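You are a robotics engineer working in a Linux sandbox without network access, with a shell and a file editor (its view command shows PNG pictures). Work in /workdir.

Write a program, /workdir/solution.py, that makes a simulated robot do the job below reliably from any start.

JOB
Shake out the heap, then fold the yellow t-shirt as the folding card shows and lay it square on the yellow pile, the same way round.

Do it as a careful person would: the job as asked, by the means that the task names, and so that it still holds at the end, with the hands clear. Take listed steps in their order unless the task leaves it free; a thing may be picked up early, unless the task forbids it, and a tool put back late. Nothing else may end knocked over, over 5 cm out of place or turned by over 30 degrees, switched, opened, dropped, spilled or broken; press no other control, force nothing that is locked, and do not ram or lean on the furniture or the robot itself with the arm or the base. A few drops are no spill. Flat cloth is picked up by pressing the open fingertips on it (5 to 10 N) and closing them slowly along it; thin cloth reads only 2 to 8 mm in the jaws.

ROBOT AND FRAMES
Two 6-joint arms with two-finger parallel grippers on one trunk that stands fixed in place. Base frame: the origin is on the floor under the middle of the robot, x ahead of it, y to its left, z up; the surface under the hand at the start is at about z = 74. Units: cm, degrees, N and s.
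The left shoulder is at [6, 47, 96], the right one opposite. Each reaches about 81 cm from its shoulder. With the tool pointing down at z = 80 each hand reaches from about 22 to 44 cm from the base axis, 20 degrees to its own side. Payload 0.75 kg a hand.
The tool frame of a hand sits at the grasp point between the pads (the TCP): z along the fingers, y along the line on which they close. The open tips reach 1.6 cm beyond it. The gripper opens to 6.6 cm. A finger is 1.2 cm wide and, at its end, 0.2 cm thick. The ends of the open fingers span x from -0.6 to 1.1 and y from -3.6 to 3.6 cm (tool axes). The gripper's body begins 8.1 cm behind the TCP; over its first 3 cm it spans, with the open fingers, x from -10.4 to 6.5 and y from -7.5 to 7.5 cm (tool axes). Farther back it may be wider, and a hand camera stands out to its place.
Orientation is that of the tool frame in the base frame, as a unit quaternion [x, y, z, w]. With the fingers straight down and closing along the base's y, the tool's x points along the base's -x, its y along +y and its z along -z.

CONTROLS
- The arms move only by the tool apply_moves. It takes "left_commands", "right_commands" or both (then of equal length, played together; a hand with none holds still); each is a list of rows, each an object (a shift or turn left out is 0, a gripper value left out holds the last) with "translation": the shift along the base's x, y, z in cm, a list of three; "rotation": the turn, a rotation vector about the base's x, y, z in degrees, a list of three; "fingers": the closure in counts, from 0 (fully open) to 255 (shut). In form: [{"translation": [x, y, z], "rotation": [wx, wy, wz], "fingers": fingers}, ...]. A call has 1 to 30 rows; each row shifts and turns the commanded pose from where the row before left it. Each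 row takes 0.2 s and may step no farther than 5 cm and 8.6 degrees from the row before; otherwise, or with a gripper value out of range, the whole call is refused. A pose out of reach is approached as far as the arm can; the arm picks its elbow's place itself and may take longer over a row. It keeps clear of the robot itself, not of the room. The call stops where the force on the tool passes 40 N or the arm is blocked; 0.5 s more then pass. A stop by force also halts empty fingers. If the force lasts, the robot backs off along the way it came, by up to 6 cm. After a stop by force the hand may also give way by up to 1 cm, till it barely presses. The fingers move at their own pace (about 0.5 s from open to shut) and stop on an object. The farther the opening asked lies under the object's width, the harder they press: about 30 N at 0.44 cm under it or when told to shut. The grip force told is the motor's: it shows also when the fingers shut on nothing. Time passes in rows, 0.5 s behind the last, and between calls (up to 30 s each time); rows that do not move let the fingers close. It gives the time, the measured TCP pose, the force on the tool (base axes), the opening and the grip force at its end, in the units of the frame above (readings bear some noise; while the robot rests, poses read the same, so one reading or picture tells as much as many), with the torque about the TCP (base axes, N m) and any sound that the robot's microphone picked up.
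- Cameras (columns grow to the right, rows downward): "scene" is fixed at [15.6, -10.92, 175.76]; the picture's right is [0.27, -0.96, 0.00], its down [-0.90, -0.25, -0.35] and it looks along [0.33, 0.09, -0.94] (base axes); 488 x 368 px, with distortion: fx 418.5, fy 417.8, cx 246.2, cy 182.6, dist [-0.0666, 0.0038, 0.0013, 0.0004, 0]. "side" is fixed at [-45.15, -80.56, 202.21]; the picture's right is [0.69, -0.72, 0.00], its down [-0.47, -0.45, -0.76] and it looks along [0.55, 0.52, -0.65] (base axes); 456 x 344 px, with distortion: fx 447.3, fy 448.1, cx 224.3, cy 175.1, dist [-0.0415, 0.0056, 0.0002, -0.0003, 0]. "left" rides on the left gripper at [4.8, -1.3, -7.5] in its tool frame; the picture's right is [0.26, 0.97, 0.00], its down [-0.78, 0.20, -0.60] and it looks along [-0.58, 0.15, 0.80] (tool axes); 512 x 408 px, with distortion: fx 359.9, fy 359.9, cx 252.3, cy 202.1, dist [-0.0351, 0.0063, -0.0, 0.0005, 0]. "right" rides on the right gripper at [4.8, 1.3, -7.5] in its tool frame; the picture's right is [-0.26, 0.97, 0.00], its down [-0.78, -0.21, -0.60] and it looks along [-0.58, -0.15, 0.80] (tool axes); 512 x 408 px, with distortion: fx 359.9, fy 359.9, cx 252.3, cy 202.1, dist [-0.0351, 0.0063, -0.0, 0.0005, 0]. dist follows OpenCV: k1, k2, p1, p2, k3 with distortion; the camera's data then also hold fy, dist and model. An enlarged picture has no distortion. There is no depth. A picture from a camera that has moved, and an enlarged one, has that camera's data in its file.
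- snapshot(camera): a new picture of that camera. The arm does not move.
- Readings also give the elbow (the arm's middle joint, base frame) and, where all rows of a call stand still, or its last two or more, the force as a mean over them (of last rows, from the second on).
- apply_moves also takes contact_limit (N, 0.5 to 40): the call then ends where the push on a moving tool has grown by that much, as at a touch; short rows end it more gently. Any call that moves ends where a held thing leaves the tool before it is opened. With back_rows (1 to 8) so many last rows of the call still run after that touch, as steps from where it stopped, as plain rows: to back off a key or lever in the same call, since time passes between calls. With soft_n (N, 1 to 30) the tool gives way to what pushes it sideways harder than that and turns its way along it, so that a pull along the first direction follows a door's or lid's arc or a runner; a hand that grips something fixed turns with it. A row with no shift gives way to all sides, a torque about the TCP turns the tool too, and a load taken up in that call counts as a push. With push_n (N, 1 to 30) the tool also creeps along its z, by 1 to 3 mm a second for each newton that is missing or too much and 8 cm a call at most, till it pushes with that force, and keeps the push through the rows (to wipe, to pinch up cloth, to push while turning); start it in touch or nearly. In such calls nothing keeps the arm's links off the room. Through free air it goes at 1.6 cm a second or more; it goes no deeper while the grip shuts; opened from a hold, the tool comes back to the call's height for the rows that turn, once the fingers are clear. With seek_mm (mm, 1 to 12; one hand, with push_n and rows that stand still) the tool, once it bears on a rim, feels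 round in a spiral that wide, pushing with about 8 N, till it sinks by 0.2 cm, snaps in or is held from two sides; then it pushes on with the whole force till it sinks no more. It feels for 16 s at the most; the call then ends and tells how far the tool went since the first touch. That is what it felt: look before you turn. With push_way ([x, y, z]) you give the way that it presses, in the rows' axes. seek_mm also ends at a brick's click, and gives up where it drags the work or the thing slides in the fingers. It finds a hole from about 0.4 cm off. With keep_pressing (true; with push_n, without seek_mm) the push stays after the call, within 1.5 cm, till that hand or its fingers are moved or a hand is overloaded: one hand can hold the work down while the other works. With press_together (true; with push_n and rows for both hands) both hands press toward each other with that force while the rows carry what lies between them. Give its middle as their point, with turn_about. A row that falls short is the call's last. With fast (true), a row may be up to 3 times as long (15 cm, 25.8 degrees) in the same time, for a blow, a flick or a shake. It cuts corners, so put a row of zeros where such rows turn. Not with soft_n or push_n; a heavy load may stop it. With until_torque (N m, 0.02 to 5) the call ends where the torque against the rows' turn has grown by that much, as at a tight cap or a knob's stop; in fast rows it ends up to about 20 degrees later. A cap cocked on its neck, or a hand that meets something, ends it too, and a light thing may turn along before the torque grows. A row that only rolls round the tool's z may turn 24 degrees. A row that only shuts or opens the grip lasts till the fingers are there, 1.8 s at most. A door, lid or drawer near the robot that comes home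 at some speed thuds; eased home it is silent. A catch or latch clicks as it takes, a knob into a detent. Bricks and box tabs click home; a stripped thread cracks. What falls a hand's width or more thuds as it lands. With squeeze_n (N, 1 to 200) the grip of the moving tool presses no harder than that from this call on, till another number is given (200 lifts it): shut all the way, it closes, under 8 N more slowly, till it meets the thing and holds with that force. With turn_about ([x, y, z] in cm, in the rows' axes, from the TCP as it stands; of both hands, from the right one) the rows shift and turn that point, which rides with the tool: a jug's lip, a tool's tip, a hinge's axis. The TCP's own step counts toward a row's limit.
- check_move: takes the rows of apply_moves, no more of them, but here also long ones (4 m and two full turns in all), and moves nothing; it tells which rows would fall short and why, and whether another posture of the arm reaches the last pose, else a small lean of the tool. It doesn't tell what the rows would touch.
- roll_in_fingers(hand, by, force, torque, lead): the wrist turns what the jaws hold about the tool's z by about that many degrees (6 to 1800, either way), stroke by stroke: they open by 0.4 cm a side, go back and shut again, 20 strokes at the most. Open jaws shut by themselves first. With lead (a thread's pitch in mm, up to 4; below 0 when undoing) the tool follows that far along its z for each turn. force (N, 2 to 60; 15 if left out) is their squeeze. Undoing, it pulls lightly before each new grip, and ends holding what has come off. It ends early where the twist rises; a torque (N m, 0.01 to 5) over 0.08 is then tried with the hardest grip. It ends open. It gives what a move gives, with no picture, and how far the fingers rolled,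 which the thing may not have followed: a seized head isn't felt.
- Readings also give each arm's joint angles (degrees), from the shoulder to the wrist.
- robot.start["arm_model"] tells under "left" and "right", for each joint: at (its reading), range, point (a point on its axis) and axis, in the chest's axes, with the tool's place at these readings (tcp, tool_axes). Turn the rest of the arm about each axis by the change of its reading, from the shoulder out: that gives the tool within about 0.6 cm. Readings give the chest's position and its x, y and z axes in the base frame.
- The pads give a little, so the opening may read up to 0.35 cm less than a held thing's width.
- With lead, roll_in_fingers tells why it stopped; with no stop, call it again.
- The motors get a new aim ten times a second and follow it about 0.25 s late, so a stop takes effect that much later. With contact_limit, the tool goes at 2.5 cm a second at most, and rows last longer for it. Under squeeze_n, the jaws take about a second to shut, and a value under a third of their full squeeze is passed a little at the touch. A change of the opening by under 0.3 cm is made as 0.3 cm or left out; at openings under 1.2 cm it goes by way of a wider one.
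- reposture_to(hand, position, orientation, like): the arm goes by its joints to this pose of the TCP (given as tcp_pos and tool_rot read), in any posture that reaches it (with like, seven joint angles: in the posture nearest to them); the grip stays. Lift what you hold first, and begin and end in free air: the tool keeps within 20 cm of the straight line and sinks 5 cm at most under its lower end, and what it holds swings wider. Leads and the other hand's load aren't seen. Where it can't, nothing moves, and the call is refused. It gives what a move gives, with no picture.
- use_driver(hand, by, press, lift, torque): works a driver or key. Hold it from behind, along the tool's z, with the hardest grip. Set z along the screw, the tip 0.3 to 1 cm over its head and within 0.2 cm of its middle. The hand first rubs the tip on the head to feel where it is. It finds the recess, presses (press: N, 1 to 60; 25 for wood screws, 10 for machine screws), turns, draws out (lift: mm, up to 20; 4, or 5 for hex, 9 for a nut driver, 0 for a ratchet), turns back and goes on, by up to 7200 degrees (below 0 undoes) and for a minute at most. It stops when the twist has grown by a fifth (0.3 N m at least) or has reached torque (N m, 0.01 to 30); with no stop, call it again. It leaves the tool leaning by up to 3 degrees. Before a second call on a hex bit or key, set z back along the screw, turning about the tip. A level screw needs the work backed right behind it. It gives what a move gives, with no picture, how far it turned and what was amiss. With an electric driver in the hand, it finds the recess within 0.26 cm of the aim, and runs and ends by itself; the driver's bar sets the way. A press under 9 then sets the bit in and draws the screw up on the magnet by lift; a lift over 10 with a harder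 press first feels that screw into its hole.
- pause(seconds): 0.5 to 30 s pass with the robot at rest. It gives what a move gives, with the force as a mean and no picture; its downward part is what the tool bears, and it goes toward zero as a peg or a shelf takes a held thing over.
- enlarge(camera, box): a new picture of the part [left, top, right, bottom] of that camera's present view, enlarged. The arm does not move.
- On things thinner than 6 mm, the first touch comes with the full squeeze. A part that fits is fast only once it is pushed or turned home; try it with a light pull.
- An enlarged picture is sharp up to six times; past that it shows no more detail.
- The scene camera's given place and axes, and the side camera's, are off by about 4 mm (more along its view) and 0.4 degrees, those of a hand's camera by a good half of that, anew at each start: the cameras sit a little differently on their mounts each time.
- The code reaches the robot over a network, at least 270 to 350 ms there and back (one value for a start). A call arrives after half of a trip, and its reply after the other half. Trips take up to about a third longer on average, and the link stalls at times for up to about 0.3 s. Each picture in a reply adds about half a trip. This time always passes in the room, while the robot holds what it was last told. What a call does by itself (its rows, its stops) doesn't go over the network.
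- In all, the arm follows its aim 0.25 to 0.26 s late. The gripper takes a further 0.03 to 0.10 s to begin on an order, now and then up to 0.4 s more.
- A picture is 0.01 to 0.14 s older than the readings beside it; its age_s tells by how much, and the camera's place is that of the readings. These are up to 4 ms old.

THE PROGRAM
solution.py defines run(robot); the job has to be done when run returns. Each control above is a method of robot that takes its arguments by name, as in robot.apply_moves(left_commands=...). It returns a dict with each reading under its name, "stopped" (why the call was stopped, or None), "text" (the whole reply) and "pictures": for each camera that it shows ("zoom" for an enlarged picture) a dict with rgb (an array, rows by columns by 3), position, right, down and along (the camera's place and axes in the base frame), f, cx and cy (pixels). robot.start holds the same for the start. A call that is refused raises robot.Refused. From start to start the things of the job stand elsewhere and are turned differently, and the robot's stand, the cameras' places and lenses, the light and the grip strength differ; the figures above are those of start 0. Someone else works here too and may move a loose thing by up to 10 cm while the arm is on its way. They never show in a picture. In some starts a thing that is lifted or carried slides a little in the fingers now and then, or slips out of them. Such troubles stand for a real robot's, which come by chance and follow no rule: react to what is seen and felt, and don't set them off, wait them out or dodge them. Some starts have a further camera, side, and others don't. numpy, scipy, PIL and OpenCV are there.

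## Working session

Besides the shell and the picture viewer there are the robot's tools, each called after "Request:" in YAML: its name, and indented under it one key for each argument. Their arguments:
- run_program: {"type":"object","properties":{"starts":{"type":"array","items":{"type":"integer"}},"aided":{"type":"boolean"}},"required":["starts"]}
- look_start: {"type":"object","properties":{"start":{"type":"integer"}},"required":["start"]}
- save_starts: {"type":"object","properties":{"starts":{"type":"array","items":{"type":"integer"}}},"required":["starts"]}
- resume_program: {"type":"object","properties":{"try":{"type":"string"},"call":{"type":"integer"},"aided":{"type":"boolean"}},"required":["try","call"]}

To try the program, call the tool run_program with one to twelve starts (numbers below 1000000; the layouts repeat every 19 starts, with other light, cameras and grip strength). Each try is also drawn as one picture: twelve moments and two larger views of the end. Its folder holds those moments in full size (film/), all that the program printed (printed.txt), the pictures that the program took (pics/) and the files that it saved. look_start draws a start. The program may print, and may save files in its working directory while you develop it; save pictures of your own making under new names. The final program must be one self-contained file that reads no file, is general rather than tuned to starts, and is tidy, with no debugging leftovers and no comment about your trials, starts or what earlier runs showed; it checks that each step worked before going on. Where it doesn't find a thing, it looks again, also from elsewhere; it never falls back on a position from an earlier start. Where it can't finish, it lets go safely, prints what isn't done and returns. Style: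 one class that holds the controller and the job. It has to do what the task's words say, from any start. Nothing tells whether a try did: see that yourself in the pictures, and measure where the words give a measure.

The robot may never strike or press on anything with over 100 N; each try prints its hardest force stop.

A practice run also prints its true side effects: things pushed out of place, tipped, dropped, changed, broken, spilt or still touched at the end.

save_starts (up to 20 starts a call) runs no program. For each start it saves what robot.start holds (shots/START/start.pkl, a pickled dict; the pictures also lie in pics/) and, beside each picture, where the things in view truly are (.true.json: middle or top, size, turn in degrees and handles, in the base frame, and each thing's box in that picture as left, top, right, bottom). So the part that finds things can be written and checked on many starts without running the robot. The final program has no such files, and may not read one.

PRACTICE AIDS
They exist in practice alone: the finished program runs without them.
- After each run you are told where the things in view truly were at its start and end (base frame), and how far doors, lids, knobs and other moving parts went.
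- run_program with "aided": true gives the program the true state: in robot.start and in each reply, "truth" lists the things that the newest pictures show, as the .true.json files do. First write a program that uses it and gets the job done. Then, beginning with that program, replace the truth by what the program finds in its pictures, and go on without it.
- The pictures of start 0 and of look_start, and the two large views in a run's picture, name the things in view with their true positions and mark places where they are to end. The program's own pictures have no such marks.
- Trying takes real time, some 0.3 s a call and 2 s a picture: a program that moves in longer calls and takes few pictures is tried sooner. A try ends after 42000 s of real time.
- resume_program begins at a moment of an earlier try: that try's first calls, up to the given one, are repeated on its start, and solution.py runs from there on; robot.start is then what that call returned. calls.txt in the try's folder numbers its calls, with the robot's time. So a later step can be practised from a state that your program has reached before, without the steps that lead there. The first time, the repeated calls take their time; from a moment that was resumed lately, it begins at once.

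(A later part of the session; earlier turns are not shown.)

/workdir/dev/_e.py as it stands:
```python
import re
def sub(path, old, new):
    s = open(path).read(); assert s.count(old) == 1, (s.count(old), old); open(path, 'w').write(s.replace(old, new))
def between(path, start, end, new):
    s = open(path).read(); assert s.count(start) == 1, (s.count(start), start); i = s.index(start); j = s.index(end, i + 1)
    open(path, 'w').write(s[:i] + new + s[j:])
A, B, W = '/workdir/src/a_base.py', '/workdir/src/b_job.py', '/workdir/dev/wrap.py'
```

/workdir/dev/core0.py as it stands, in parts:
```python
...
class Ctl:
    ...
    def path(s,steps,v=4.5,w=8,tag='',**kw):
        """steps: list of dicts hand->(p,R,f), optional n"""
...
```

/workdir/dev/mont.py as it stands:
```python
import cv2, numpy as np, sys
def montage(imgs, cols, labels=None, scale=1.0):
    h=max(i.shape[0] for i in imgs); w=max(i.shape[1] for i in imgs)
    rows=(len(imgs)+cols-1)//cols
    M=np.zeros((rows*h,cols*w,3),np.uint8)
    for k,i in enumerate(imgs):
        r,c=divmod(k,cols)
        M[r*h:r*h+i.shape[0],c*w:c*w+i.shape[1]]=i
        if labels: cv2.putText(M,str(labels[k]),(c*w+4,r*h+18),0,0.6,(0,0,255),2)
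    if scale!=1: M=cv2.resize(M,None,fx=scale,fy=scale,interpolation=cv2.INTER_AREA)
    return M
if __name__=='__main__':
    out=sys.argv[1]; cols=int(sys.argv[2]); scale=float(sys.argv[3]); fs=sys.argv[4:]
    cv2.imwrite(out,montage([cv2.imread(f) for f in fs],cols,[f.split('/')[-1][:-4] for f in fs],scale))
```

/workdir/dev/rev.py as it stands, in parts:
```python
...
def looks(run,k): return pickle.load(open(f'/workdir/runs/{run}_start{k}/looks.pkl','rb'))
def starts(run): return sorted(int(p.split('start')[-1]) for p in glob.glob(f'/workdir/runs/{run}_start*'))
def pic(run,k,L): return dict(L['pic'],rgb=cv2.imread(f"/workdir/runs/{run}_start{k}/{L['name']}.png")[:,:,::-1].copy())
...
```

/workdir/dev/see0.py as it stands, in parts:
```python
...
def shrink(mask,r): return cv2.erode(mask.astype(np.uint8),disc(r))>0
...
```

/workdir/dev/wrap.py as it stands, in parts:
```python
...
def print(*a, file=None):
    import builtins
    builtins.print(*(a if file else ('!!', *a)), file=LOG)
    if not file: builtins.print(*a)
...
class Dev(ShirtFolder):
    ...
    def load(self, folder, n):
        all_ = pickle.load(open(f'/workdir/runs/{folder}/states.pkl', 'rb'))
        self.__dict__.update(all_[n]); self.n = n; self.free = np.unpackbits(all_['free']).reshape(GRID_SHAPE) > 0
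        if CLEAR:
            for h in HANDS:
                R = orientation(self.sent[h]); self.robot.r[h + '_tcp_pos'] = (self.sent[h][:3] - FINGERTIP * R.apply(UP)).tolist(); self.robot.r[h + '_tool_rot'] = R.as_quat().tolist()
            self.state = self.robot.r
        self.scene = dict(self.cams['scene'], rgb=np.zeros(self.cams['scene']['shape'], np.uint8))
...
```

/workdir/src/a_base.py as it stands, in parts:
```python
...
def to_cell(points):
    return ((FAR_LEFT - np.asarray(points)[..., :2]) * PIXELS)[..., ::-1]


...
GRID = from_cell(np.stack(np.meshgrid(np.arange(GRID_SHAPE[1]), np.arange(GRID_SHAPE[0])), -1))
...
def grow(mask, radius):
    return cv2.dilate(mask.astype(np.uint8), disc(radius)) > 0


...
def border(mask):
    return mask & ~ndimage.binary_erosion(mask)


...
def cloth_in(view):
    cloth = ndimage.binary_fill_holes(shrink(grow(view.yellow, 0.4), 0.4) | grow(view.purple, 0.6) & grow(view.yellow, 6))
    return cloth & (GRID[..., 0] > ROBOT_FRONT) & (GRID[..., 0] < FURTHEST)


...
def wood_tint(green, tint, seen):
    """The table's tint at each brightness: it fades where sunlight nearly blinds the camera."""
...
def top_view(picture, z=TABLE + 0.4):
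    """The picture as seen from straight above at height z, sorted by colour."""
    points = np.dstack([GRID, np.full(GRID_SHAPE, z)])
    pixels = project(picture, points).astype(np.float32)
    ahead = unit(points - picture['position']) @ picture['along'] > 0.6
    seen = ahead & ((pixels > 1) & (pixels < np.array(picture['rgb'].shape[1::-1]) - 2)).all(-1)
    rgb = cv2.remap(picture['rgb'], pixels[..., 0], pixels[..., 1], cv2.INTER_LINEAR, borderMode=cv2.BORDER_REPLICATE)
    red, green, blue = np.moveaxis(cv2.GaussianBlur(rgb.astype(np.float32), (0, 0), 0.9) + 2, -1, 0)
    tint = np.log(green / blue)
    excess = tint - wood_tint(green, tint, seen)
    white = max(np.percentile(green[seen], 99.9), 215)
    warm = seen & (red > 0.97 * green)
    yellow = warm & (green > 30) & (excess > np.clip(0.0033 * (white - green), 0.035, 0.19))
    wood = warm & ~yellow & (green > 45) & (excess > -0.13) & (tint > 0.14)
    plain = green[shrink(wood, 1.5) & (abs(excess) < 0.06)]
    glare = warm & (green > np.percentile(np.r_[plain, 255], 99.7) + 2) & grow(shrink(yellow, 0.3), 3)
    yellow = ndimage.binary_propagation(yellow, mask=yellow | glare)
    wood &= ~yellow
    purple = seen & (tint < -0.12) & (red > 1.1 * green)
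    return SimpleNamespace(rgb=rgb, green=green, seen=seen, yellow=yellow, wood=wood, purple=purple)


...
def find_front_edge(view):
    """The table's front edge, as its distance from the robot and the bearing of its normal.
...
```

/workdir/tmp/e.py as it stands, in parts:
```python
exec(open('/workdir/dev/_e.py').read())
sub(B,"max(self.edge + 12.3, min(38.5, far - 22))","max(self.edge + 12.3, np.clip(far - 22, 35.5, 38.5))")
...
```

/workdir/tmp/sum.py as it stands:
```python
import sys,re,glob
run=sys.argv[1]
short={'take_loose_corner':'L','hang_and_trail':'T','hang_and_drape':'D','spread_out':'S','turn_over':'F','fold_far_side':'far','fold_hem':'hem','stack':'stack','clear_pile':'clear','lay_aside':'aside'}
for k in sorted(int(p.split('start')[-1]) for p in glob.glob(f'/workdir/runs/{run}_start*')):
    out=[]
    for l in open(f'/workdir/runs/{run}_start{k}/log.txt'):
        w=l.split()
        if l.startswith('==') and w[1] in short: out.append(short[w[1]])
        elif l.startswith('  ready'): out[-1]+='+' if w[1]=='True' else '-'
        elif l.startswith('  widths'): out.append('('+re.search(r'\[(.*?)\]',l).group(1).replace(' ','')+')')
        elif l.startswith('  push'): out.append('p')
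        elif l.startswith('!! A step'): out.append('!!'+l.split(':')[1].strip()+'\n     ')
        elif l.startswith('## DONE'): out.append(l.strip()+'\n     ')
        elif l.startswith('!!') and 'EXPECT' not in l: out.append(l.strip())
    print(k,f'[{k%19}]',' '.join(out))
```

```bash
cd /workdir; cat dev/wrap.py; cat dev/rev.py; cat dev/off.py; python tmp/sum.py 043
```

```text
# ================================================================ development only
import re, copy, os, time, pickle, traceback, functools
class TimeUp(Exception): pass
LOG = open('log.txt', 'w', buffering=1)
def say(*a): print(*a, file=LOG)
CLEAR = 'mock' in os.getcwd()
_expect = expect
def expect(condition, complaint):
    if not condition: say('!! EXPECT', complaint)
    if not (SOFT and any(w in complaint for w in SOFT)): _expect(condition, complaint)
def print(*a, file=None):
    import builtins
    builtins.print(*(a if file else ('!!', *a)), file=LOG)
    if not file: builtins.print(*a)
def r1(v): return np.round(np.asarray(v, float), 1).tolist()

class Dev(ShirtFolder):
    def __init__(self, robot):
        self.t0, self.n, self.nv, self.phase, self.T, self.looks = time.time(), 0, 0, 'start', None, []
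        self.states, self.memo = {}, {}
        self.cams = {c: dict({k: v for k, v in p.items() if k != 'rgb'}, shape=p['rgb'].shape) for c, p in robot.start['pictures'].items() if c in ('scene', 'side')}
        robot.start['pictures'].setdefault('scene', dict(position=[15, -11, 176]))
        super().__init__(robot)
    def call(self, control, **kw):
        if time.time() - self.t0 > WALL: raise TimeUp()
        r = super().call(control, **kw); self.n += 1
        if control not in ('snapshot', 'enlarge') and self.phase != 'calibrate':
            n = len(kw.get('left_commands') or kw.get('right_commands') or [])
            say(f"[{self.n}] {self.phase} {n}r{' push' if 'push_n' in kw else ''} wall {time.time()-self.t0:.0f} t {r['time_s']}", r['stopped'] or '', ' | '.join(l for l in r['text'].splitlines() if l.strip() and not re.match(r'(time_s|left_|right_|chest)', l))[:300] if not r['stopped'] else '')
            if CLEAR and len(self.held) == 2: say('      clear', round(clearance(*(bulk(h, self.reading(h)) for h in HANDS)), 1))
            for h in HANDS:
                if h + '_commands' in kw:
                    say('    ', h[0], r1(self.where(h)), 'err', r1((self.reading(h) - self.sent[h])[:3]), 'F', r[h + '_contact_force'], 'w', r[h + '_gripper_width'], 'q', np.round(r[h + '_joint angles']).astype(int).tolist())
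        for t in r.get('truth') or []:
            if t['name'] == 'yellow t-shirt': self.T = t
        if r.get('truth'): self.truth = r['truth']
        self.keep()
        return r
    KEEP = ('errors', 'aim', 'sent', 'held', 'edge', 'right_limit', 'frame', 'pile', 'pile_was', 'pile_top', 'print_spot', 'side_shift', 'cams', 'T', 'memo')
    def keep(self):
        self.states[self.n] = copy.deepcopy({k: getattr(self, k, None) for k in self.KEEP})
        if self.free is not None: self.states['free'] = np.packbits(self.free)
        pickle.dump(self.states, open('states.pkl', 'wb'))
    def load(self, folder, n):
        all_ = pickle.load(open(f'/workdir/runs/{folder}/states.pkl', 'rb'))
        self.__dict__.update(all_[n]); self.n = n; self.free = np.unpackbits(all_['free']).reshape(GRID_SHAPE) > 0
        if CLEAR:
            for h in HANDS:
                R = orientation(self.sent[h]); self.robot.r[h + '_tcp_pos'] = (self.sent[h][:3] - FINGERTIP * R.apply(UP)).tolist(); self.robot.r[h + '_tool_rot'] = R.as_quat().tolist()
            self.state = self.robot.r
        self.scene = dict(self.cams['scene'], rgb=np.zeros(self.cams['scene']['shape'], np.uint8))
    def hand_pic(self, tag, hand):
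        cv2.imwrite(f'z_{tag}_{hand}.png', self.snapshot(hand)['rgb'][:, :, ::-1])
    def look(self, *others):
        super().look(*others)
        self.nv += 1; self.lookname = f'v{self.nv:02d}_{self.phase}'
        if self.T: say('  look', self.lookname, self.n, 'T', self.T['own_corners'], 'neck', self.T['neck'], 'open', self.T['lies_open'], 'top', self.T['top_z'], 'pile', None if self.pile is None else r1(self.pile))
        else: say('  look', self.lookname, self.n, 'pile', None if self.pile is None else r1(self.pile))
        self.looks.append(dict(name=self.lookname, call=self.n, T=self.T, truth=getattr(self, 'truth', None), rim=self.rim.astype(np.float32), frame=None if self.frame is None else self.frame.copy(), pile=self.pile, held={h: self.where(h) for h in self.held}, grips=[],
                               pic={k: v for k, v in self.scene.items() if k != 'rgb'}))
        cv2.imwrite(self.lookname + '.png', self.scene['rgb'][:, :, ::-1])
        if self.side_shift is not None: cv2.imwrite('m' + self.lookname + '.jpg', self.view.rgb[:, :, ::-1])
        self.dump(); self.keep()
    def dump(self): pickle.dump(self.looks, open('looks.pkl', 'wb'))
    flips, MINFLIPS = 0, 0
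    def choose_frame(self):
        r = super().choose_frame(); say('  plan', r1(self.frame), r1(r)); return r
    def spread_out(self): self.flips = 0; super().spread_out()
    def fit_frame(self, beyond):
        ok = super().fit_frame(beyond)
        if beyond > 0: return ok
        self.flips += 1; self.looks[-1]['frame'] = self.misfit[1].copy(); self.dump()
        say('  ready', ok, 'flip', self.flips, 'area', int(self.shirt.sum() / 25), 'purple', r1((self.view.purple & shrink(self.shirt, 2)).sum() / 25), 'misfit', r1(self.misfit[0]), r1(self.misfit[1]), 'truth', r1(local(self.T['own_corners'], self.misfit[1])) if self.T else '')
        return ok
    def check_stack(self):
        pile_closeup('stack')(self)
        own = local(GRID[largest(top_view(self.scene, self.pile_top).purple & (norm(GRID - self.pile[:2]) < 15))], self.pile)
        say('  print', r1(len(own) / 25), r1(own.mean(0)) if len(own) else None)
        super().check_stack()
    def find_free_table(self): super().find_free_table(); say('  side shift', self.side_shift, 'right', self.right_limit)
    def side_line(self, side):
        e = super().side_line(side); say('  line', side, r1(e[0]), r1(e[1]), {h: r1(local(self.where(h), self.frame)) for h in self.held}); return e
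    def ends(self):
        e = super().ends(); say('  ends', r1(e), 'sides', r1([self.side_at(s, e[0] + 3, e[1] - 4) for s in (-1, 1)])); return e
    def note(self, tag):
        p = np.mean([self.where(h)[:3] for h in self.held], 0)
        if tag == 'down': say('  down gap', r1(self.gap()), {h: r1(local(self.where(h), self.frame)) for h in HANDS}, 'frame', r1(self.frame), 'misfit', r1(self.misfit[0]))
        elif tag == 'hung': self.closeup(f'hung{self.n}', p[:2], 32, p[2] - 20, ('side',)); self.look(); say('  hung', {h: r1(self.where(h)[:3]) for h in HANDS}, self.T and self.T['own_corners'])
        else:
            say('  at', tag, {h: r1(np.r_[local(self.where(h), self.pile), self.where(h)[2]]) for h in HANDS}, [self.width(h) for h in HANDS])
            self.closeup(f'{tag}{self.n}', p[:2] if tag == 'hang' else self.pile, 22, p[2] - 10 if tag == 'hang' else PILE_TOP, ('scene', 'side'))
    def draw_strip(self, hem, collar):
        h = super().draw_strip(hem, collar); say('  drawn', r1(hem), r1(collar), 'height', r1(h), 'frame', r1(self.frame)); return h
    def pinch(self, grips, *a):
        say('  pinch', {h: r1(g.pose) for h, g in grips.items()}, [r1(g.opening) for g in grips.values()]); self.looks[-1]['grips'] += [(g.pose + g.opening / 2 * g.sweep, g.opening) for g in grips.values()]; self.dump()
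        super().pinch(grips, *a)
        say('  widths', [self.width(h) for h in grips], {h: r1(self.where(h)[:2] - g.pose[:2]) for h, g in grips.items()}, 'gap', r1(self.gap()))
    def calibrate(self):
        super().calibrate(); say('  errors', r1(np.degrees(self.errors[:10])), r1(self.errors[10:13]), r1(np.degrees(self.errors[13:])), 'edge', self.edge, 'right', self.right_limit)
    def pusher(self, *a):
        p = super().pusher(*a)
        if p: say('  push', r1(a), p[0], r1(p[1][0]))
        return p
    def closeup(self, tag, centre, half=20, z=TABLE, cams=('scene',)):
        for cam in cams:
            if cam not in self.cams: continue
            ref = self.cams[cam]
            uv = project(ref, [at(np.asarray(centre)[:2] + (i * half, j * half), z) for i, j in ((1, 0), (-1, 0), (0, 1), (0, -1))]); H, W = ref['shape'][:2]
            lo = np.clip(uv.min(0), 0, [W - 8, H - 8]); hi = np.clip(uv.max(0), lo + 8, [W, H])
            p = self.call('enlarge', camera=cam, box=[int(lo[0]), int(lo[1]), int(hi[0]), int(hi[1])])['pictures']['zoom']
            cv2.imwrite(f'z_{tag}_{cam}.png', p['rgb'][:, :, ::-1]); pickle.dump({k: v for k, v in p.items() if k != 'rgb'}, open(f'z_{tag}_{cam}.pkl', 'wb'))

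def phase(name):
    inner = getattr(Dev, name)
    @functools.wraps(inner)
    def wrapped(self, *a, **k):
        outer, self.phase = self.phase, name
        say('==', name, 'call', self.n, 'wall', round(time.time() - self.t0), 't', self.state['time_s'])
        try:
            result = inner(self, *a, **k)
            if name in AFTER: AFTER[name](self)
            return result
        finally: self.phase = outer
    setattr(Dev, name, wrapped)
def shirt_closeup(tag, half): return lambda s: s.closeup(f'{tag}{s.n}', GRID[s.shirt].mean(0), half, cams=('scene',))
def pile_closeup(tag): return lambda s: (s.closeup(f'{tag}{s.n}', s.pile, 20, PILE_TOP, ('scene', 'side')), s.look(), say('  TRUTH', [{k: t[k] for k in t if k != 'box'} for t in getattr(s, 'truth', None) or [] if 'yellow' in t['name']]))
AFTER = {'lay_face_down': shirt_closeup('near', 28), 'fold_far_side': shirt_closeup('far', 28), 'fold_hem': shirt_closeup('hem', 20)}
_find_sleeve = find_sleeve
def find_sleeve(shirt, *a):
    t = time.process_time(); s = _find_sleeve(shirt, *a); say('  sleeve', s and (r1(s.tip), s.side, s.collar), round(time.process_time() - t, 2)); return s
for _n in ('survey', 'calibrate', 'shake_out', 'take_side', 'take_loose_corner', 'hang_and_trail', 'hang_and_drape', 'spread_out', 'turn_over', 'lay_face_down', 'fold_far_side', 'make_room', 'fold_hem', 'fetch_pile', 'stack', 'return_pile', 'clear_pile', 'lay_aside'):
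    phase(_n)

def run(robot):
    start = int(os.getcwd().split('start')[-1]) if 'start' in os.getcwd() else 0
    d = Dev(robot); var = variant(start); d.__dict__.update(var); say('variant', var)
    try: main(d)
    except TimeUp: say('!! TIME UP')
    except RuntimeError as e: say('!! FAILED', e)
    except Exception: say('!! ' + traceback.format_exc())
    say('== end', 'call', d.n, 'wall', round(time.time() - d.t0), 't', d.state['time_s'])
"""Review helpers: python dev/rev.py RUN pattern [starts...] -> tmp/a.png"""
import sys,pickle,glob,os,re; sys.path.insert(0,'/workdir/dev')
from mont import montage
exec(open('/workdir/src/a_base.py').read())
def looks(run,k): return pickle.load(open(f'/workdir/runs/{run}_start{k}/looks.pkl','rb'))
def starts(run): return sorted(int(p.split('start')[-1]) for p in glob.glob(f'/workdir/runs/{run}_start*'))
def pic(run,k,L): return dict(L['pic'],rgb=cv2.imread(f"/workdir/runs/{run}_start{k}/{L['name']}.png")[:,:,::-1].copy())
def zpic(path): return dict(pickle.load(open(path[:-4]+'.pkl','rb')),rgb=cv2.imread(path)[:,:,::-1].copy())
def ortho(p,box,px=5,z=TABLE+.4):
    x1,x0,y1,y0=box; X,Y=np.meshgrid(np.arange(x1,x0,-1/px),np.arange(y1,y0,-1/px),indexing='ij')
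    uv=project(p,np.dstack([X,Y,np.full(X.shape,z)])).astype(np.float32)
    return cv2.remap(p['rgb'],uv[...,0],uv[...,1],cv2.INTER_CUBIC)[:,:,::-1].copy(),lambda q:np.round((np.array([y1,x1])-np.asarray(q,float)[...,1::-1])*px).astype(np.int32)
def draw(run,k,L,box=(75,15,25,-55),px=4,rim=True,outline=True):
    o,c=ortho(pic(run,k,L),box,px)
    if rim:
        for q in c(L['rim'])[::2]:
            if 0<=q[0]<o.shape[1] and 0<=q[1]<o.shape[0]: o[q[1],q[0]]=(255,0,0)
    if outline and L['frame'] is not None and re.search('lay_face|fold|turn_over',L['name']):
        lo=-10.1 if re.search('fold|turn',L['name']) else -99; hi=10.1 if re.search('far|hem',L['name']) else 99
        cv2.polylines(o,[c(place(np.clip(OUTLINE,(lo,-99),(hi,99)),L['frame']))],True,(0,255,0),1)
    if L['T']:
        for p,col in zip(L['T']['own_corners'],[(0,160,0),(0,90,0),(255,255,0),(0,120,255)]): cv2.circle(o,tuple(c(p).tolist()),4,col,1)
    for g,op in L['grips']: cv2.line(o,*(tuple(c(g[:2]+s*op/2*heading(g[5]+90)).tolist()) for s in(1,-1)),(0,0,255),2)
    for g in L['held'].values(): cv2.drawMarker(o,tuple(c(g).tolist()),(255,255,255),cv2.MARKER_CROSS,8)
    return o
if __name__=='__main__':
    run,pat=sys.argv[1:3]; ks=[int(a) for a in sys.argv[3:]] or starts(run); ims=[];lab=[]
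    for k in ks:
        for L in looks(run,k):
            if re.search(pat,L['name']): ims.append(draw(run,k,L,px=float(os.environ.get('PX',4)))); lab.append(f"{k} {L['name'][:3]} {L['name'][4:][-9:]}")
    cv2.imwrite('/workdir/tmp/a.png',montage(ims,int(os.environ.get('COLS',6)),lab,1)); print(len(ims))
"""Offline: rebuild the controller's state at a saved look. f=restore(run,k,name)"""
import sys; sys.path.insert(0,'/workdir/dev')
from rev import *
exec(open('/workdir/src/b_job.py').read())
def restore(run,k,name):
    L=[L for L in looks(run,k) if re.search(name,L['name'])][0] if isinstance(name,str) else name
    st=pickle.load(open(f'/workdir/shots/{k if k<38 else k%19}/start.pkl','rb'))
    class R: start=st
    f=ShirtFolder(R); all_=pickle.load(open(f'/workdir/runs/{run}_start{k}/states.pkl','rb'))
    f.__dict__.update(all_[L['call']]); f.free=np.unpackbits(all_['free']).reshape(GRID_SHAPE)>0
    sc=pic(run,k,L); f.snapshot=lambda c: sc
    f.look(); f.L=L; f.all=all_
    return f
57 [0] L (0.66) T (0.24) D (0.43) S F (0.28,0.21)+ F (0.27,0.27)+ far (0.24,0.36) hem (0.39,0.41) p stack (0.62,0.85) p ## DONE wall 5070 pile off 1.0
      clear (0.64) aside L (0.77) T (0.39) D (0.32) T (0.6) D !! TIME UP
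58 [1] L (0.48) T (0.41) D (0.3) S p F (0.33,0.41)+ F (0.18,0.37)+ far (0.3,0.3) hem (0.59,0.44) p stack (0.7,0.63) ## DONE wall 4703 pile off 11.8
      clear (0.63) aside L (0.07) (0.33) T T (0.67) D (0.78) S !! TIME UP
59 [2] L (0.7) T !!the shirt is not to be seen.
      aside L (0.67) T !!the shirt is not to be seen.
      aside L (0.53) T !!the shirt is not to be seen.
      aside L (0.59) T !!the shirt is not to be seen.
      aside L (0.7) T !!the shirt is not to be seen.
      aside L (0.28) T (0.0) (0.22) D (0.31) T !!the shirt is not to be seen.
      aside L (0.22) T (0.5) D !! TIME UP
62 [5] L (0.65) T (0.31) D (0.31) S F (0.4,0.25)+ F (0.34,0.25)+ far (0.34,0.34) hem (0.37,0.34) p p stack (0.56,0.71) p p ## DONE wall 4939 pile off 2.0
      clear (0.81) aside L (0.4) T (0.15) D (0.43) S (0.28) S !! TIME UP
63 [6] L (0.66) T (0.58) D (0.56) S F (0.24,0.24)+ F (0.24,0.26)+ far (0.34,0.4) hem (0.66,0.56) p stack (0.48,0.76) (0.48) (0.5) !!the fingers did not catch the cloth.
      aside p L (0.52) T (0.5) D (0.36) D !! TIME UP
64 [7] L (0.7) aside (0.66) T (0.18) D (0.22) S F (0.34,0.24)+ F (0.24,0.4)+ far (0.3,0.36) hem (0.4,0.24) (0.24) p p p stack (0.56,0.66) p p p ## DONE wall 5335 pile off 2.5
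     
66 [9] L (0.65) T T (0.44) D (0.31) S (0.31) S (0.44) S !!the shirt did not come to lie open.
      L (0.39) T (0.7) D (0.34) S (0.7) S (0.36) S !!the shirt did not come to lie open.
      L (0.26) T !! TIME UP
67 [10] L (0.83) T (0.68) D (0.42) S F (0.54,0.37)- F (0.46,0.42)- !!the shirt stays rumpled.
      L (0.36) T (0.24) D (0.66) S F (0.2,0.53)- F (0.2,0.29)+ far (0.36,0.39) hem (0.78,0.54) p p stack (0.53,0.82) !! TIME UP
68 [11] L (0.74) T (0.31) D (0.66) S p F (0.35,0.43)- F (0.2,0.27)- !!the shirt stays rumpled.
      L (0.59) T (0.43) D (0.35) T (0.35) D (0.39) D (0.35) S F (0.51,0.27) !! TIME UP
71 [14] L (0.51) T (0.34) D (0.31) S p F (0.17,0.24)- F (0.31,0.27)- !!the shirt stays rumpled.
      L (0.41) T (0.17) D (0.44) S F (0.37,0.24)- F (0.44,0.27)- !!the shirt stays rumpled.
      L (0.34) T (0.24) D (0.31) S F (0.37,0.48) !! TIME UP
72 [15] L (0.7) T (0.32) D (0.51) S F (0.53,0.27)+ F (0.36,0.34)+ far (0.23,0.4) hem (0.61,0.3) p stack (0.78,0.87) p ## DONE wall 4677 pile off 0.7
      clear (0.51) aside L (0.32) T (0.7) D (0.38) T (0.44) D !! TIME UP
83 [7] L (0.27) T T (0.51) D (0.43) S (0.16) S (0.39) S !!the shirt did not come to lie open.
      L (0.51) T (0.31) D (0.55) T (0.23) D (0.43) S (0.2) S !!a move was stopped (stopped in row 18 (left hand)
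      aside L (0.35) T !! TIME UP
```

```bash
cd /workdir; cat > tmp/p59.py <<'E'
import sys; sys.path.insert(0,'/workdir/dev')
from rev import *
run,k='043',59
Ls=looks(run,k)
print([L['name'] for L in Ls][:8])
L=[L for L in Ls if 'trail' in L['name']][0]
p=pic(run,k,L); v=top_view(p)
rgb=v.rgb.astype(float)
print(L['T']['own_corners'])
for x in (46,43,40,37,34,30):
    print(x,[tuple(int(c) for c in rgb[tuple(np.round(to_cell((x,y))).astype(int)[::-1])]) for y in (0,-8,-16,-24,-32)])
big=cv2.resize(p['rgb'][:,:,::-1],None,fx=2,fy=2,interpolation=cv2.INTER_CUBIC)
m=np.dstack([v.purple*255,v.yellow*255,v.wood*120]).astype(np.uint8)
cv2.imwrite('tmp/a.png',np.vstack([big[:, :976],np.pad(np.hstack([v.rgb[60:380,120:608,::-1],m[60:380,120:608]]),((0,0),(0,0),(0,0)))]))
E
python tmp/p59.py
```

```text
['v01_survey', 'v02_take_loose_corner', 'v03_hang_and_trail', 'v04_hang_and_trail', 'v05_hang_and_trail', 'v06_take_loose_corner', 'v07_hang_and_trail', 'v08_hang_and_trail']
[[39.9, 5.7, 74.2], [46.2, -13.3, 79.6], [41.5, -11.6, 114.4], [38.8, -8.1, 74.1]]
46 [(174, 163, 118), (174, 160, 113), (158, 142, 95), (125, 117, 86), (67, 76, 78)]
43 [(182, 155, 70), (175, 155, 93), (167, 145, 90), (117, 102, 55), (67, 75, 75)]
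40 [(199, 178, 88), (207, 220, 155), (208, 237, 189), (184, 174, 101), (73, 81, 82)]
37 [(206, 185, 93), (210, 234, 186), (151, 126, 75), (211, 241, 212), (178, 168, 123)]
34 [(169, 139, 57), (207, 222, 151), (205, 194, 132), (209, 237, 196), (64, 67, 64)]
30 [(207, 215, 164), (207, 209, 157), (209, 241, 225), (208, 241, 225), (44, 47, 46)]
```

View /workdir/tmp/a.png

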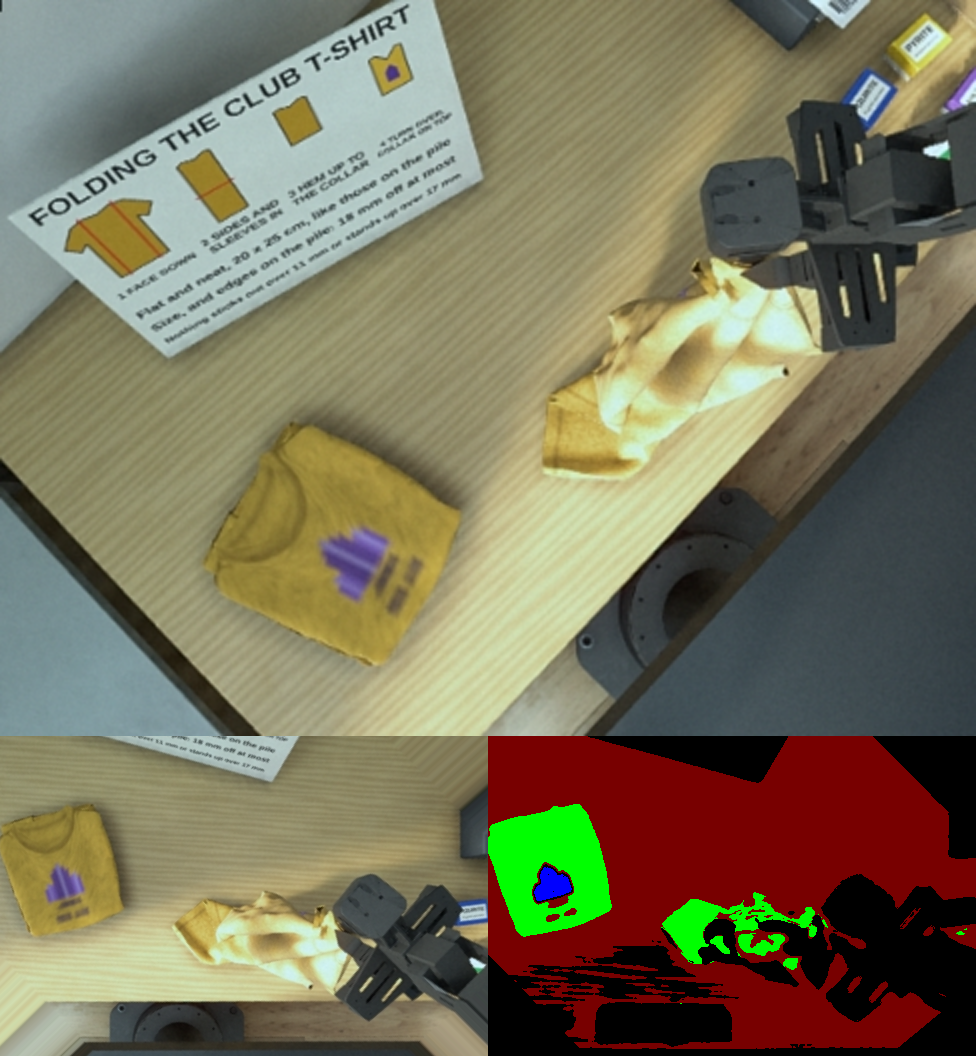

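Request:
save_starts:
  starts: [200,201,202,204,205,206,207,208,209,210,211,212,213,214,215,216,217,218,219,220]

```text
shots/200: start.pkl, pics/000_scene.true.json, pics/000_right.true.json, pics/000_left.true.json, pics/000_side.true.json
shots/201: start.pkl, pics/000_scene.true.json, pics/000_right.true.json, pics/000_left.true.json, pics/000_side.true.json
shots/202: start.pkl, pics/000_scene.true.json, pics/000_right.true.json, pics/000_left.true.json, pics/000_side.true.json
shots/204: start.pkl, pics/000_scene.true.json, pics/000_right.true.json, pics/000_left.true.json, pics/000_side.true.json
shots/205: start.pkl, pics/000_scene.true.json, pics/000_right.true.json, pics/000_left.true.json, pics/000_side.true.json
shots/206: start.pkl, pics/000_scene.true.json, pics/000_right.true.json, pics/000_left.true.json, pics/000_side.true.json
shots/207: start.pkl, pics/000_scene.true.json, pics/000_right.true.json, pics/000_left.true.json, pics/000_side.true.json
shots/208: start.pkl, pics/000_scene.true.json, pics/000_right.true.json, pics/000_left.true.json, pics/000_side.true.json
shots/209: start.pkl, pics/000_scene.true.json, pics/000_right.true.json, pics/000_left.true.json, pics/000_side.true.json
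shots/210: start.pkl, pics/000_scene.true.json, pics/000_right.true.json, pics/000_left.true.json, pics/000_side.true.json
shots/211: start.pkl, pics/000_scene.true.json, pics/000_right.true.json, pics/000_left.true.json, pics/000_side.true.json
shots/212: start.pkl, pics/000_scene.true.json, pics/000_right.true.json, pics/000_left.true.json, pics/000_side.true.json
shots/213: start.pkl, pics/000_scene.true.json, pics/000_right.true.json, pics/000_left.true.json, pics/000_side.true.json
shots/214: start.pkl, pics/000_scene.true.json, pics/000_right.true.json, pics/000_left.true.json, pics/000_side.true.json
shots/215: start.pkl, pics/000_scene.true.json, pics/000_right.true.json, pics/000_left.true.json, pics/000_side.true.json
shots/216: start.pkl, pics/000_scene.true.json, pics/000_right.true.json, pics/000_left.true.json, pics/000_side.true.json
shots/217: start.pkl, pics/000_scene.true.json, pics/000_right.true.json, pics/000_left.true.json, pics/000_side.true.json
shots/218: start.pkl, pics/000_scene.true.json, pics/000_right.true.json, pics/000_left.true.json, pics/000_side.true.json
shots/219: start.pkl, pics/000_scene.true.json, pics/000_right.true.json, pics/000_left.true.json, pics/000_side.true.json
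shots/220: start.pkl, pics/000_scene.true.json, pics/000_right.true.json, pics/000_left.true.json, pics/000_side.true.json
```

Request:
save_starts:
  starts: [221,223,224,225,226,227,228,229,230,231,232,233,234,235,236,237,238,239,240,242]

```text
shots/221: start.pkl, pics/000_scene.true.json, pics/000_right.true.json, pics/000_left.true.json, pics/000_side.true.json
shots/223: start.pkl, pics/000_scene.true.json, pics/000_right.true.json, pics/000_left.true.json, pics/000_side.true.json
shots/224: start.pkl, pics/000_scene.true.json, pics/000_right.true.json, pics/000_left.true.json, pics/000_side.true.json
shots/225: start.pkl, pics/000_scene.true.json, pics/000_right.true.json, pics/000_left.true.json, pics/000_side.true.json
shots/226: start.pkl, pics/000_scene.true.json, pics/000_right.true.json, pics/000_left.true.json, pics/000_side.true.json
shots/227: start.pkl, pics/000_scene.true.json, pics/000_right.true.json, pics/000_left.true.json, pics/000_side.true.json
shots/228: start.pkl, pics/000_scene.true.json, pics/000_right.true.json, pics/000_left.true.json, pics/000_side.true.json
shots/229: start.pkl, pics/000_scene.true.json, pics/000_right.true.json, pics/000_left.true.json, pics/000_side.true.json
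shots/230: start.pkl, pics/000_scene.true.json, pics/000_right.true.json, pics/000_left.true.json, pics/000_side.true.json
shots/231: start.pkl, pics/000_scene.true.json, pics/000_right.true.json, pics/000_left.true.json, pics/000_side.true.json
shots/232: start.pkl, pics/000_scene.true.json, pics/000_right.true.json, pics/000_left.true.json, pics/000_side.true.json
shots/233: start.pkl, pics/000_scene.true.json, pics/000_right.true.json, pics/000_left.true.json, pics/000_side.true.json
shots/234: start.pkl, pics/000_scene.true.json, pics/000_right.true.json, pics/000_left.true.json, pics/000_side.true.json
shots/235: start.pkl, pics/000_scene.true.json, pics/000_right.true.json, pics/000_left.true.json, pics/000_side.true.json
shots/236: start.pkl, pics/000_scene.true.json, pics/000_right.true.json, pics/000_left.true.json, pics/000_side.true.json
shots/237: start.pkl, pics/000_scene.true.json, pics/000_right.true.json, pics/000_left.true.json, pics/000_side.true.json
shots/238: start.pkl, pics/000_scene.true.json, pics/000_right.true.json, pics/000_left.true.json, pics/000_side.true.json
shots/239: start.pkl, pics/000_scene.true.json, pics/000_right.true.json, pics/000_left.true.json, pics/000_side.true.json
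shots/240: start.pkl, pics/000_scene.true.json, pics/000_right.true.json, pics/000_left.true.json, pics/000_side.true.json
shots/242: start.pkl, pics/000_scene.true.json, pics/000_right.true.json, pics/000_left.true.json, pics/000_side.true.json
```

```bash
cd /workdir; ls shots | wc -l; ls shots/200 shots/200/pics; df -h . | tail -1
```

```text
79
shots/200:
pics
start.pkl

shots/200/pics:
000_left.json
000_left.png
000_left.true.json
000_right.json
000_right.png
000_right.true.json
000_scene.json
000_scene.png
000_scene.true.json
000_side.json
000_side.png
000_side.true.json
/dev/vda        252G  3.7G   78G   5% /
```

```bash
cd /workdir; cat > tmp/sh.py <<'E'
import sys; sys.path.insert(0,'/workdir/dev')
from rev import *
ks=sorted(int(p.split('/')[-1]) for p in glob.glob('/workdir/shots/*'))
ks=[k for k in ks if k>=200]
ims=[];lab=[]
for k in ks:
    st=pickle.load(open(f'/workdir/shots/{k}/start.pkl','rb')); p=st['pictures']['scene']
    ims.append(cv2.resize(p['rgb'][:,:,::-1],(200,150),interpolation=cv2.INTER_AREA)); lab.append(str(k))
cv2.imwrite('tmp/a.png',montage(ims,8,lab,1))
E
python tmp/sh.py
```

```text
(no output)
```

View /workdir/tmp/a.png

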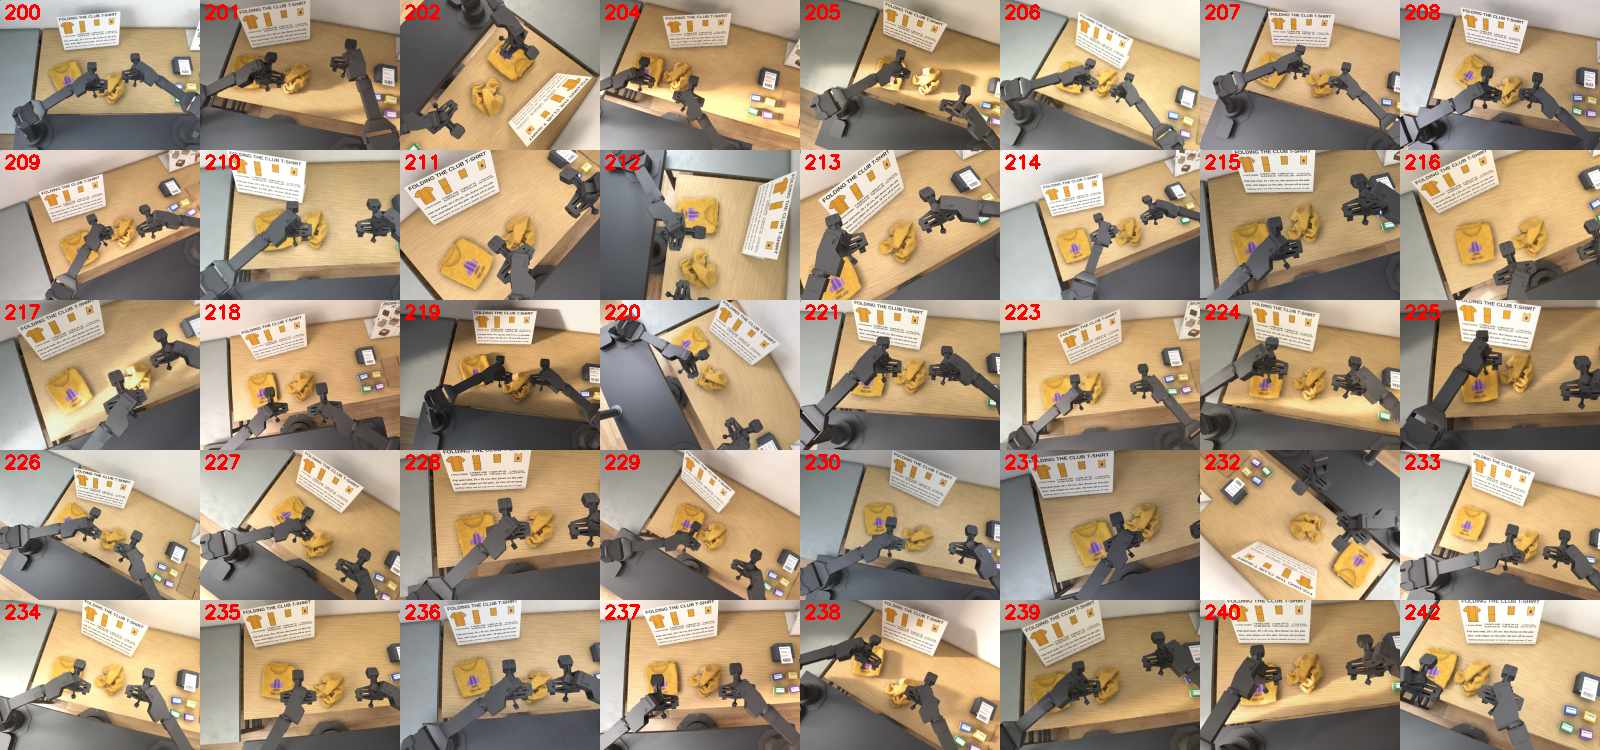

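```bash
cd /workdir; cp src/a_base.py dev/a_base_v3e.py; cp src/b_job.py dev/b_job_v3e.py
python - <<'E'
exec(open('/workdir/dev/_e.py').read())
sub(A,"    warm = seen & (red > 0.97 * green)\n","    warm = seen & (red > 0.96 * np.minimum(green, np.percentile(red[seen], 99.5)))\n")
E
cat > tmp/mk.py <<'E'
import sys; sys.path.insert(0,'/workdir/dev')
from rev import *
def show(p):
    v=top_view(p); o=v.rgb[:,:,::-1].copy(); c=cloth_in(v)
    o[border(c)]=(255,0,0); o[border(v.wood)&~grow(c,.6)]=(0,0,255)
    return o[90:370,60:600]
ims=[];lab=[]
for a in sys.argv[1:]:
    if ':' in a:
        run,k,pat=a.split(':')
        for L in looks(run,int(k)):
            if re.search(pat,L['name']): ims.append(show(pic(run,int(k),L))); lab.append(k+' '+L['name'][:3])
    else:
        ims.append(show(pickle.load(open(f'/workdir/shots/{a}/start.pkl','rb'))['pictures']['scene'])); lab.append(a)
cv2.imwrite('tmp/a.png',montage(ims,3,lab,1))
E
python tmp/mk.py 204 205 217 238 '043:59:v03|v07|v11|drape' && echo ok
```

```text
ok
```

View /workdir/tmp/a.png

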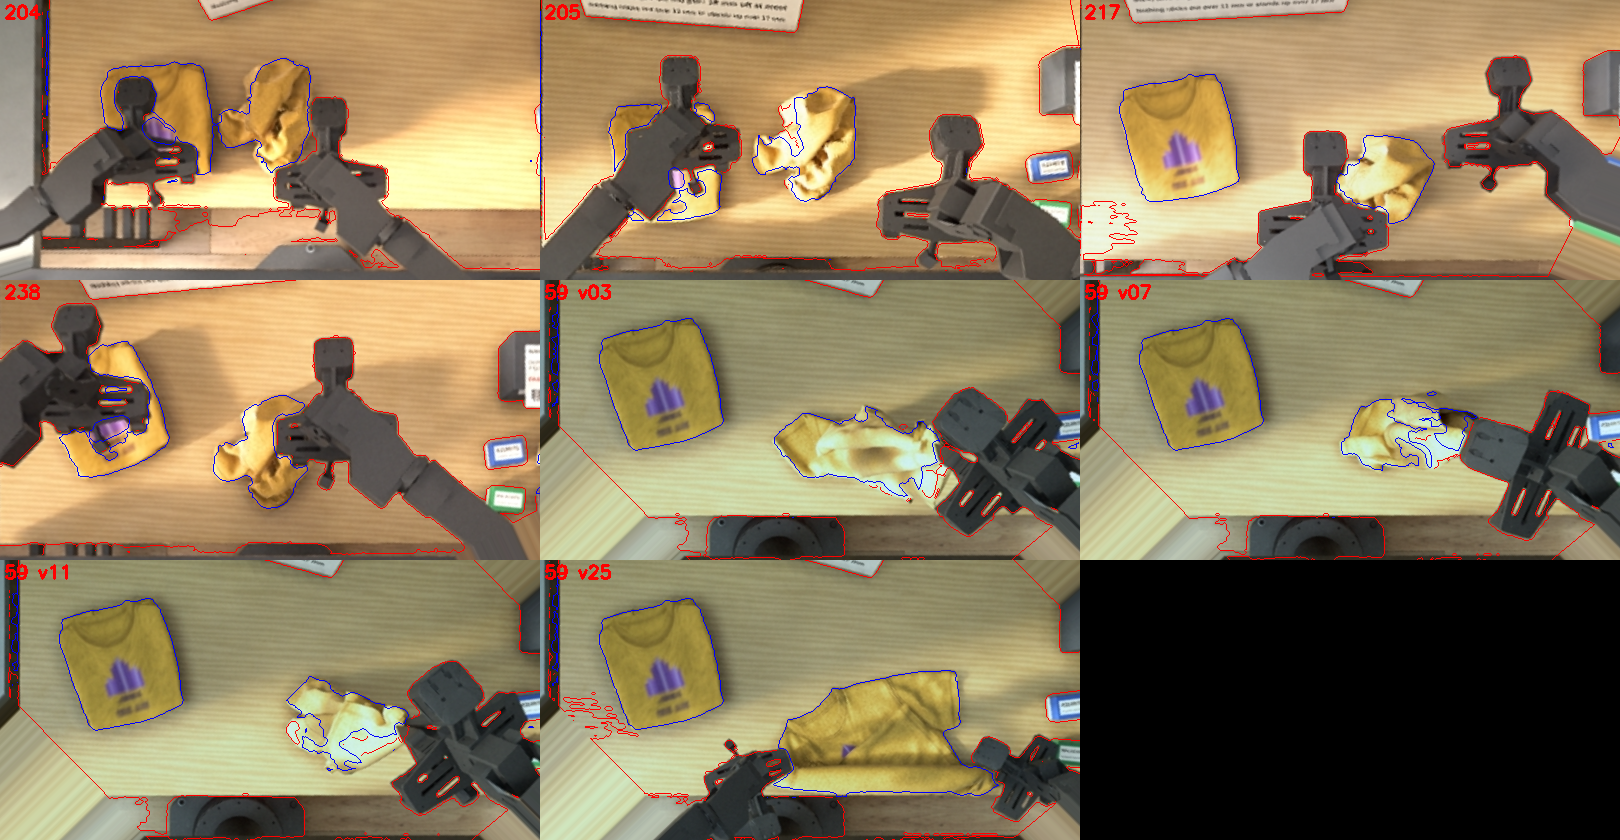

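```bash
cd /workdir; cat > tmp/gl.py <<'E'
import sys; sys.path.insert(0,'/workdir/dev')
from rev import *
def get(a):
    if ':' in a:
        run,k,pat=a.split(':'); return pic(run,int(k),[L for L in looks(run,int(k)) if re.search(pat,L['name'])][0])
    return pickle.load(open(f'/workdir/shots/{a}/start.pkl','rb'))['pictures']['scene']
ims=[]
for a in sys.argv[1:]:
    p=get(a); v=top_view(p)
    red,green,blue=np.moveaxis(cv2.GaussianBlur(v.rgb.astype(np.float32),(0,0),0.9)+2,-1,0)
    tint=np.log(green/blue); wt=wood_tint(green,tint,v.seen); ex=tint-wt
    plain=green[shrink(v.wood,1.5)&(abs(ex)<.06)]
    print(a,'white',np.percentile(green[v.seen],99.9).round(),'wood top',np.percentile(plain,[90,99,99.7]).round(),'red top',np.percentile(red[v.seen],[99.5,99.99]).round())
    im=np.zeros((400,520,3),np.uint8)
    near=grow(v.yellow,2)&(GRID[...,1]<8)&v.seen; far=~grow(v.yellow,6)&v.seen&(GRID[...,0]>27)&(GRID[...,0]<60)
    for m,ch in((far,2),(near,1)):
        H=np.histogram2d(tint[m],green[m],[np.linspace(0,1,401),np.linspace(0,260,521)])[0][::-1]
        im[...,ch]=np.clip(H*110,0,255)
    im[np.clip(399-(wt*400).astype(int),0,399),np.clip((green*2).astype(int),0,519)]=(255,255,255)
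    ims.append(im)
cv2.imwrite('tmp/a.png',montage(ims,3,sys.argv[1:],1))
E
python tmp/gl.py 205 217 238 043:59:v03 043:59:v07 043:59:v11
```

```text
205 white 256.0 wood top [217. 235. 237.] red top [257. 257.]
217 white 247.0 wood top [206. 238. 241.] red top [241. 243.]
238 white 257.0 wood top [207. 213. 215.] red top [257. 257.]
043:59:v03 white 244.0 wood top [211. 221. 223.] red top [211. 216.]
043:59:v07 white 243.0 wood top [212. 221. 223.] red top [211. 215.]
043:59:v11 white 244.0 wood top [212. 221. 223.] red top [211. 216.]
```

View /workdir/tmp/a.png

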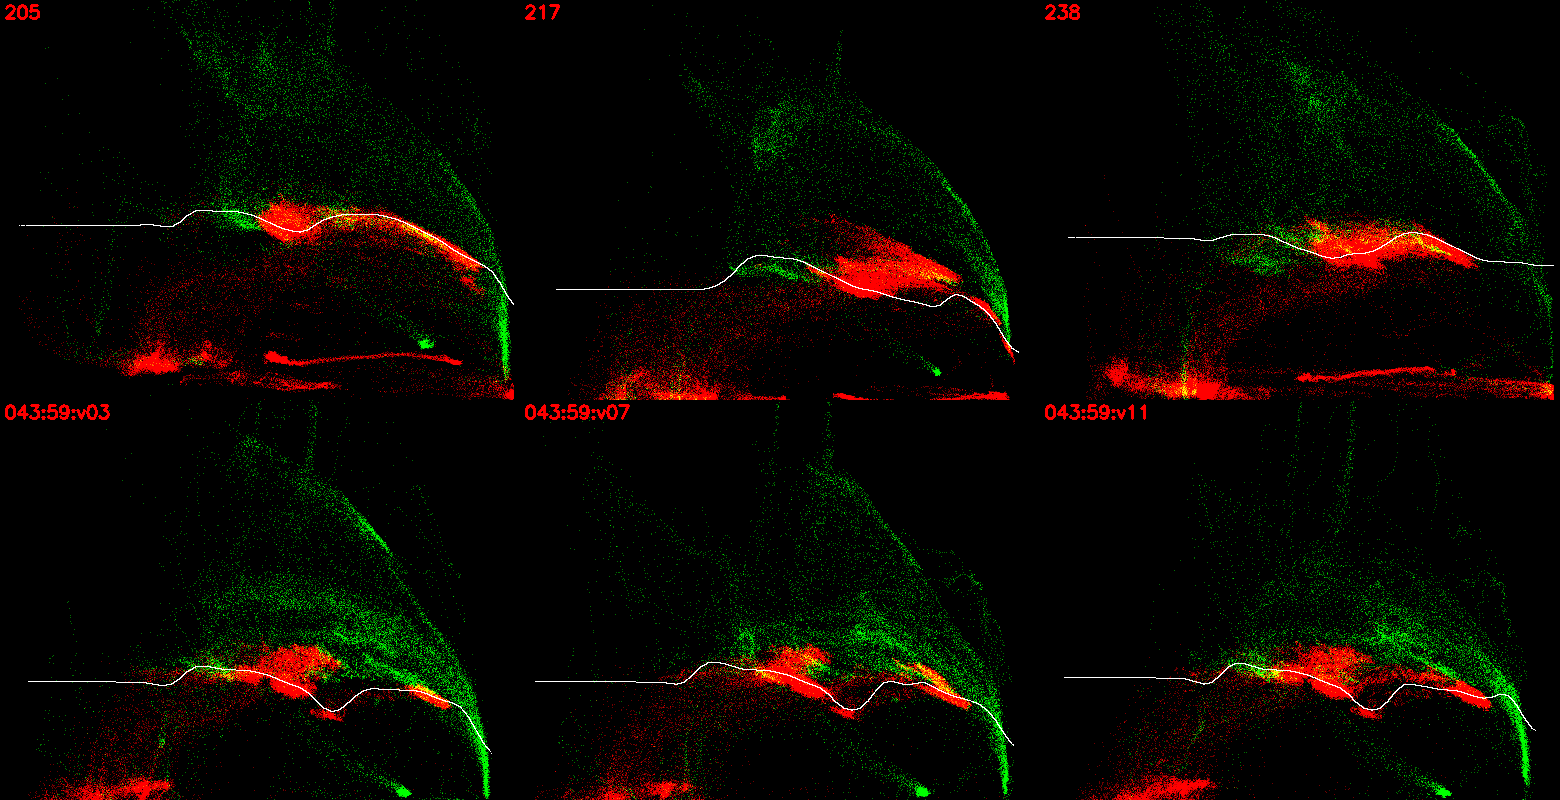

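```bash
cd /workdir; cat > tmp/reg.py <<'E'
import sys; sys.path.insert(0,'/workdir/dev')
from rev import *
old={}; exec(open('/workdir/dev/a_base_v3e.py').read(),old)
ps=[(p.split('/')[-1],pickle.load(open(p+'/start.pkl','rb'))['pictures']['scene']) for p in sorted(glob.glob('/workdir/shots/*'))]
for run in('041','042','043'):
    for k in starts(run): ps.append((f'{run}:{k}',pic(run,k,looks(run,k)[0])))
box=(GRID[...,0]>20)&(GRID[...,0]<72)&(abs(GRID[...,1])<58)
for n,p in ps:
    a,b=old['top_view'](p),top_view(p)
    d=[int(((getattr(a,m)^getattr(b,m))&box).sum()/25) for m in('yellow','wood')]
    ea,eb=old['find_front_edge'](a),find_front_edge(b)
    k=int(n.split(':')[-1])%19
    want={4:20,8:20,10:20,15:20,17:20,12:20,7:30,9:30,14:30}.get(k,25)
    if max(d)>3 or abs(eb[0]-want)>1.5 or abs(eb[1])>4: print(n,k,d,ea,eb,want)
E
python tmp/reg.py
```

```text
13 13 [0, 0] (np.float64(31.0), np.float64(45.0)) (np.float64(31.0), np.float64(45.0)) 25
200 10 [0, 0] (np.float64(39.5), np.float64(28.0)) (np.float64(39.5), np.float64(28.0)) 20
202 12 [0, 0] (np.float64(29.25), np.float64(16.0)) (np.float64(29.25), np.float64(16.0)) 20
236 8 [0, 0] (np.float64(32.5), np.float64(15.0)) (np.float64(32.5), np.float64(15.0)) 20
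31 12 [0, 0] (np.float64(31.5), np.float64(13.0)) (np.float64(31.5), np.float64(13.0)) 20
32 13 [0, 0] (np.float64(31.5), np.float64(45.0)) (np.float64(31.5), np.float64(45.0)) 25
041:31 12 [0, 0] (np.float64(31.25), np.float64(13.0)) (np.float64(31.25), np.float64(13.0)) 20
043:59 2 [40, 369] (np.float64(25.0), np.float64(0.0)) (np.float64(25.0), np.float64(0.0)) 25
```

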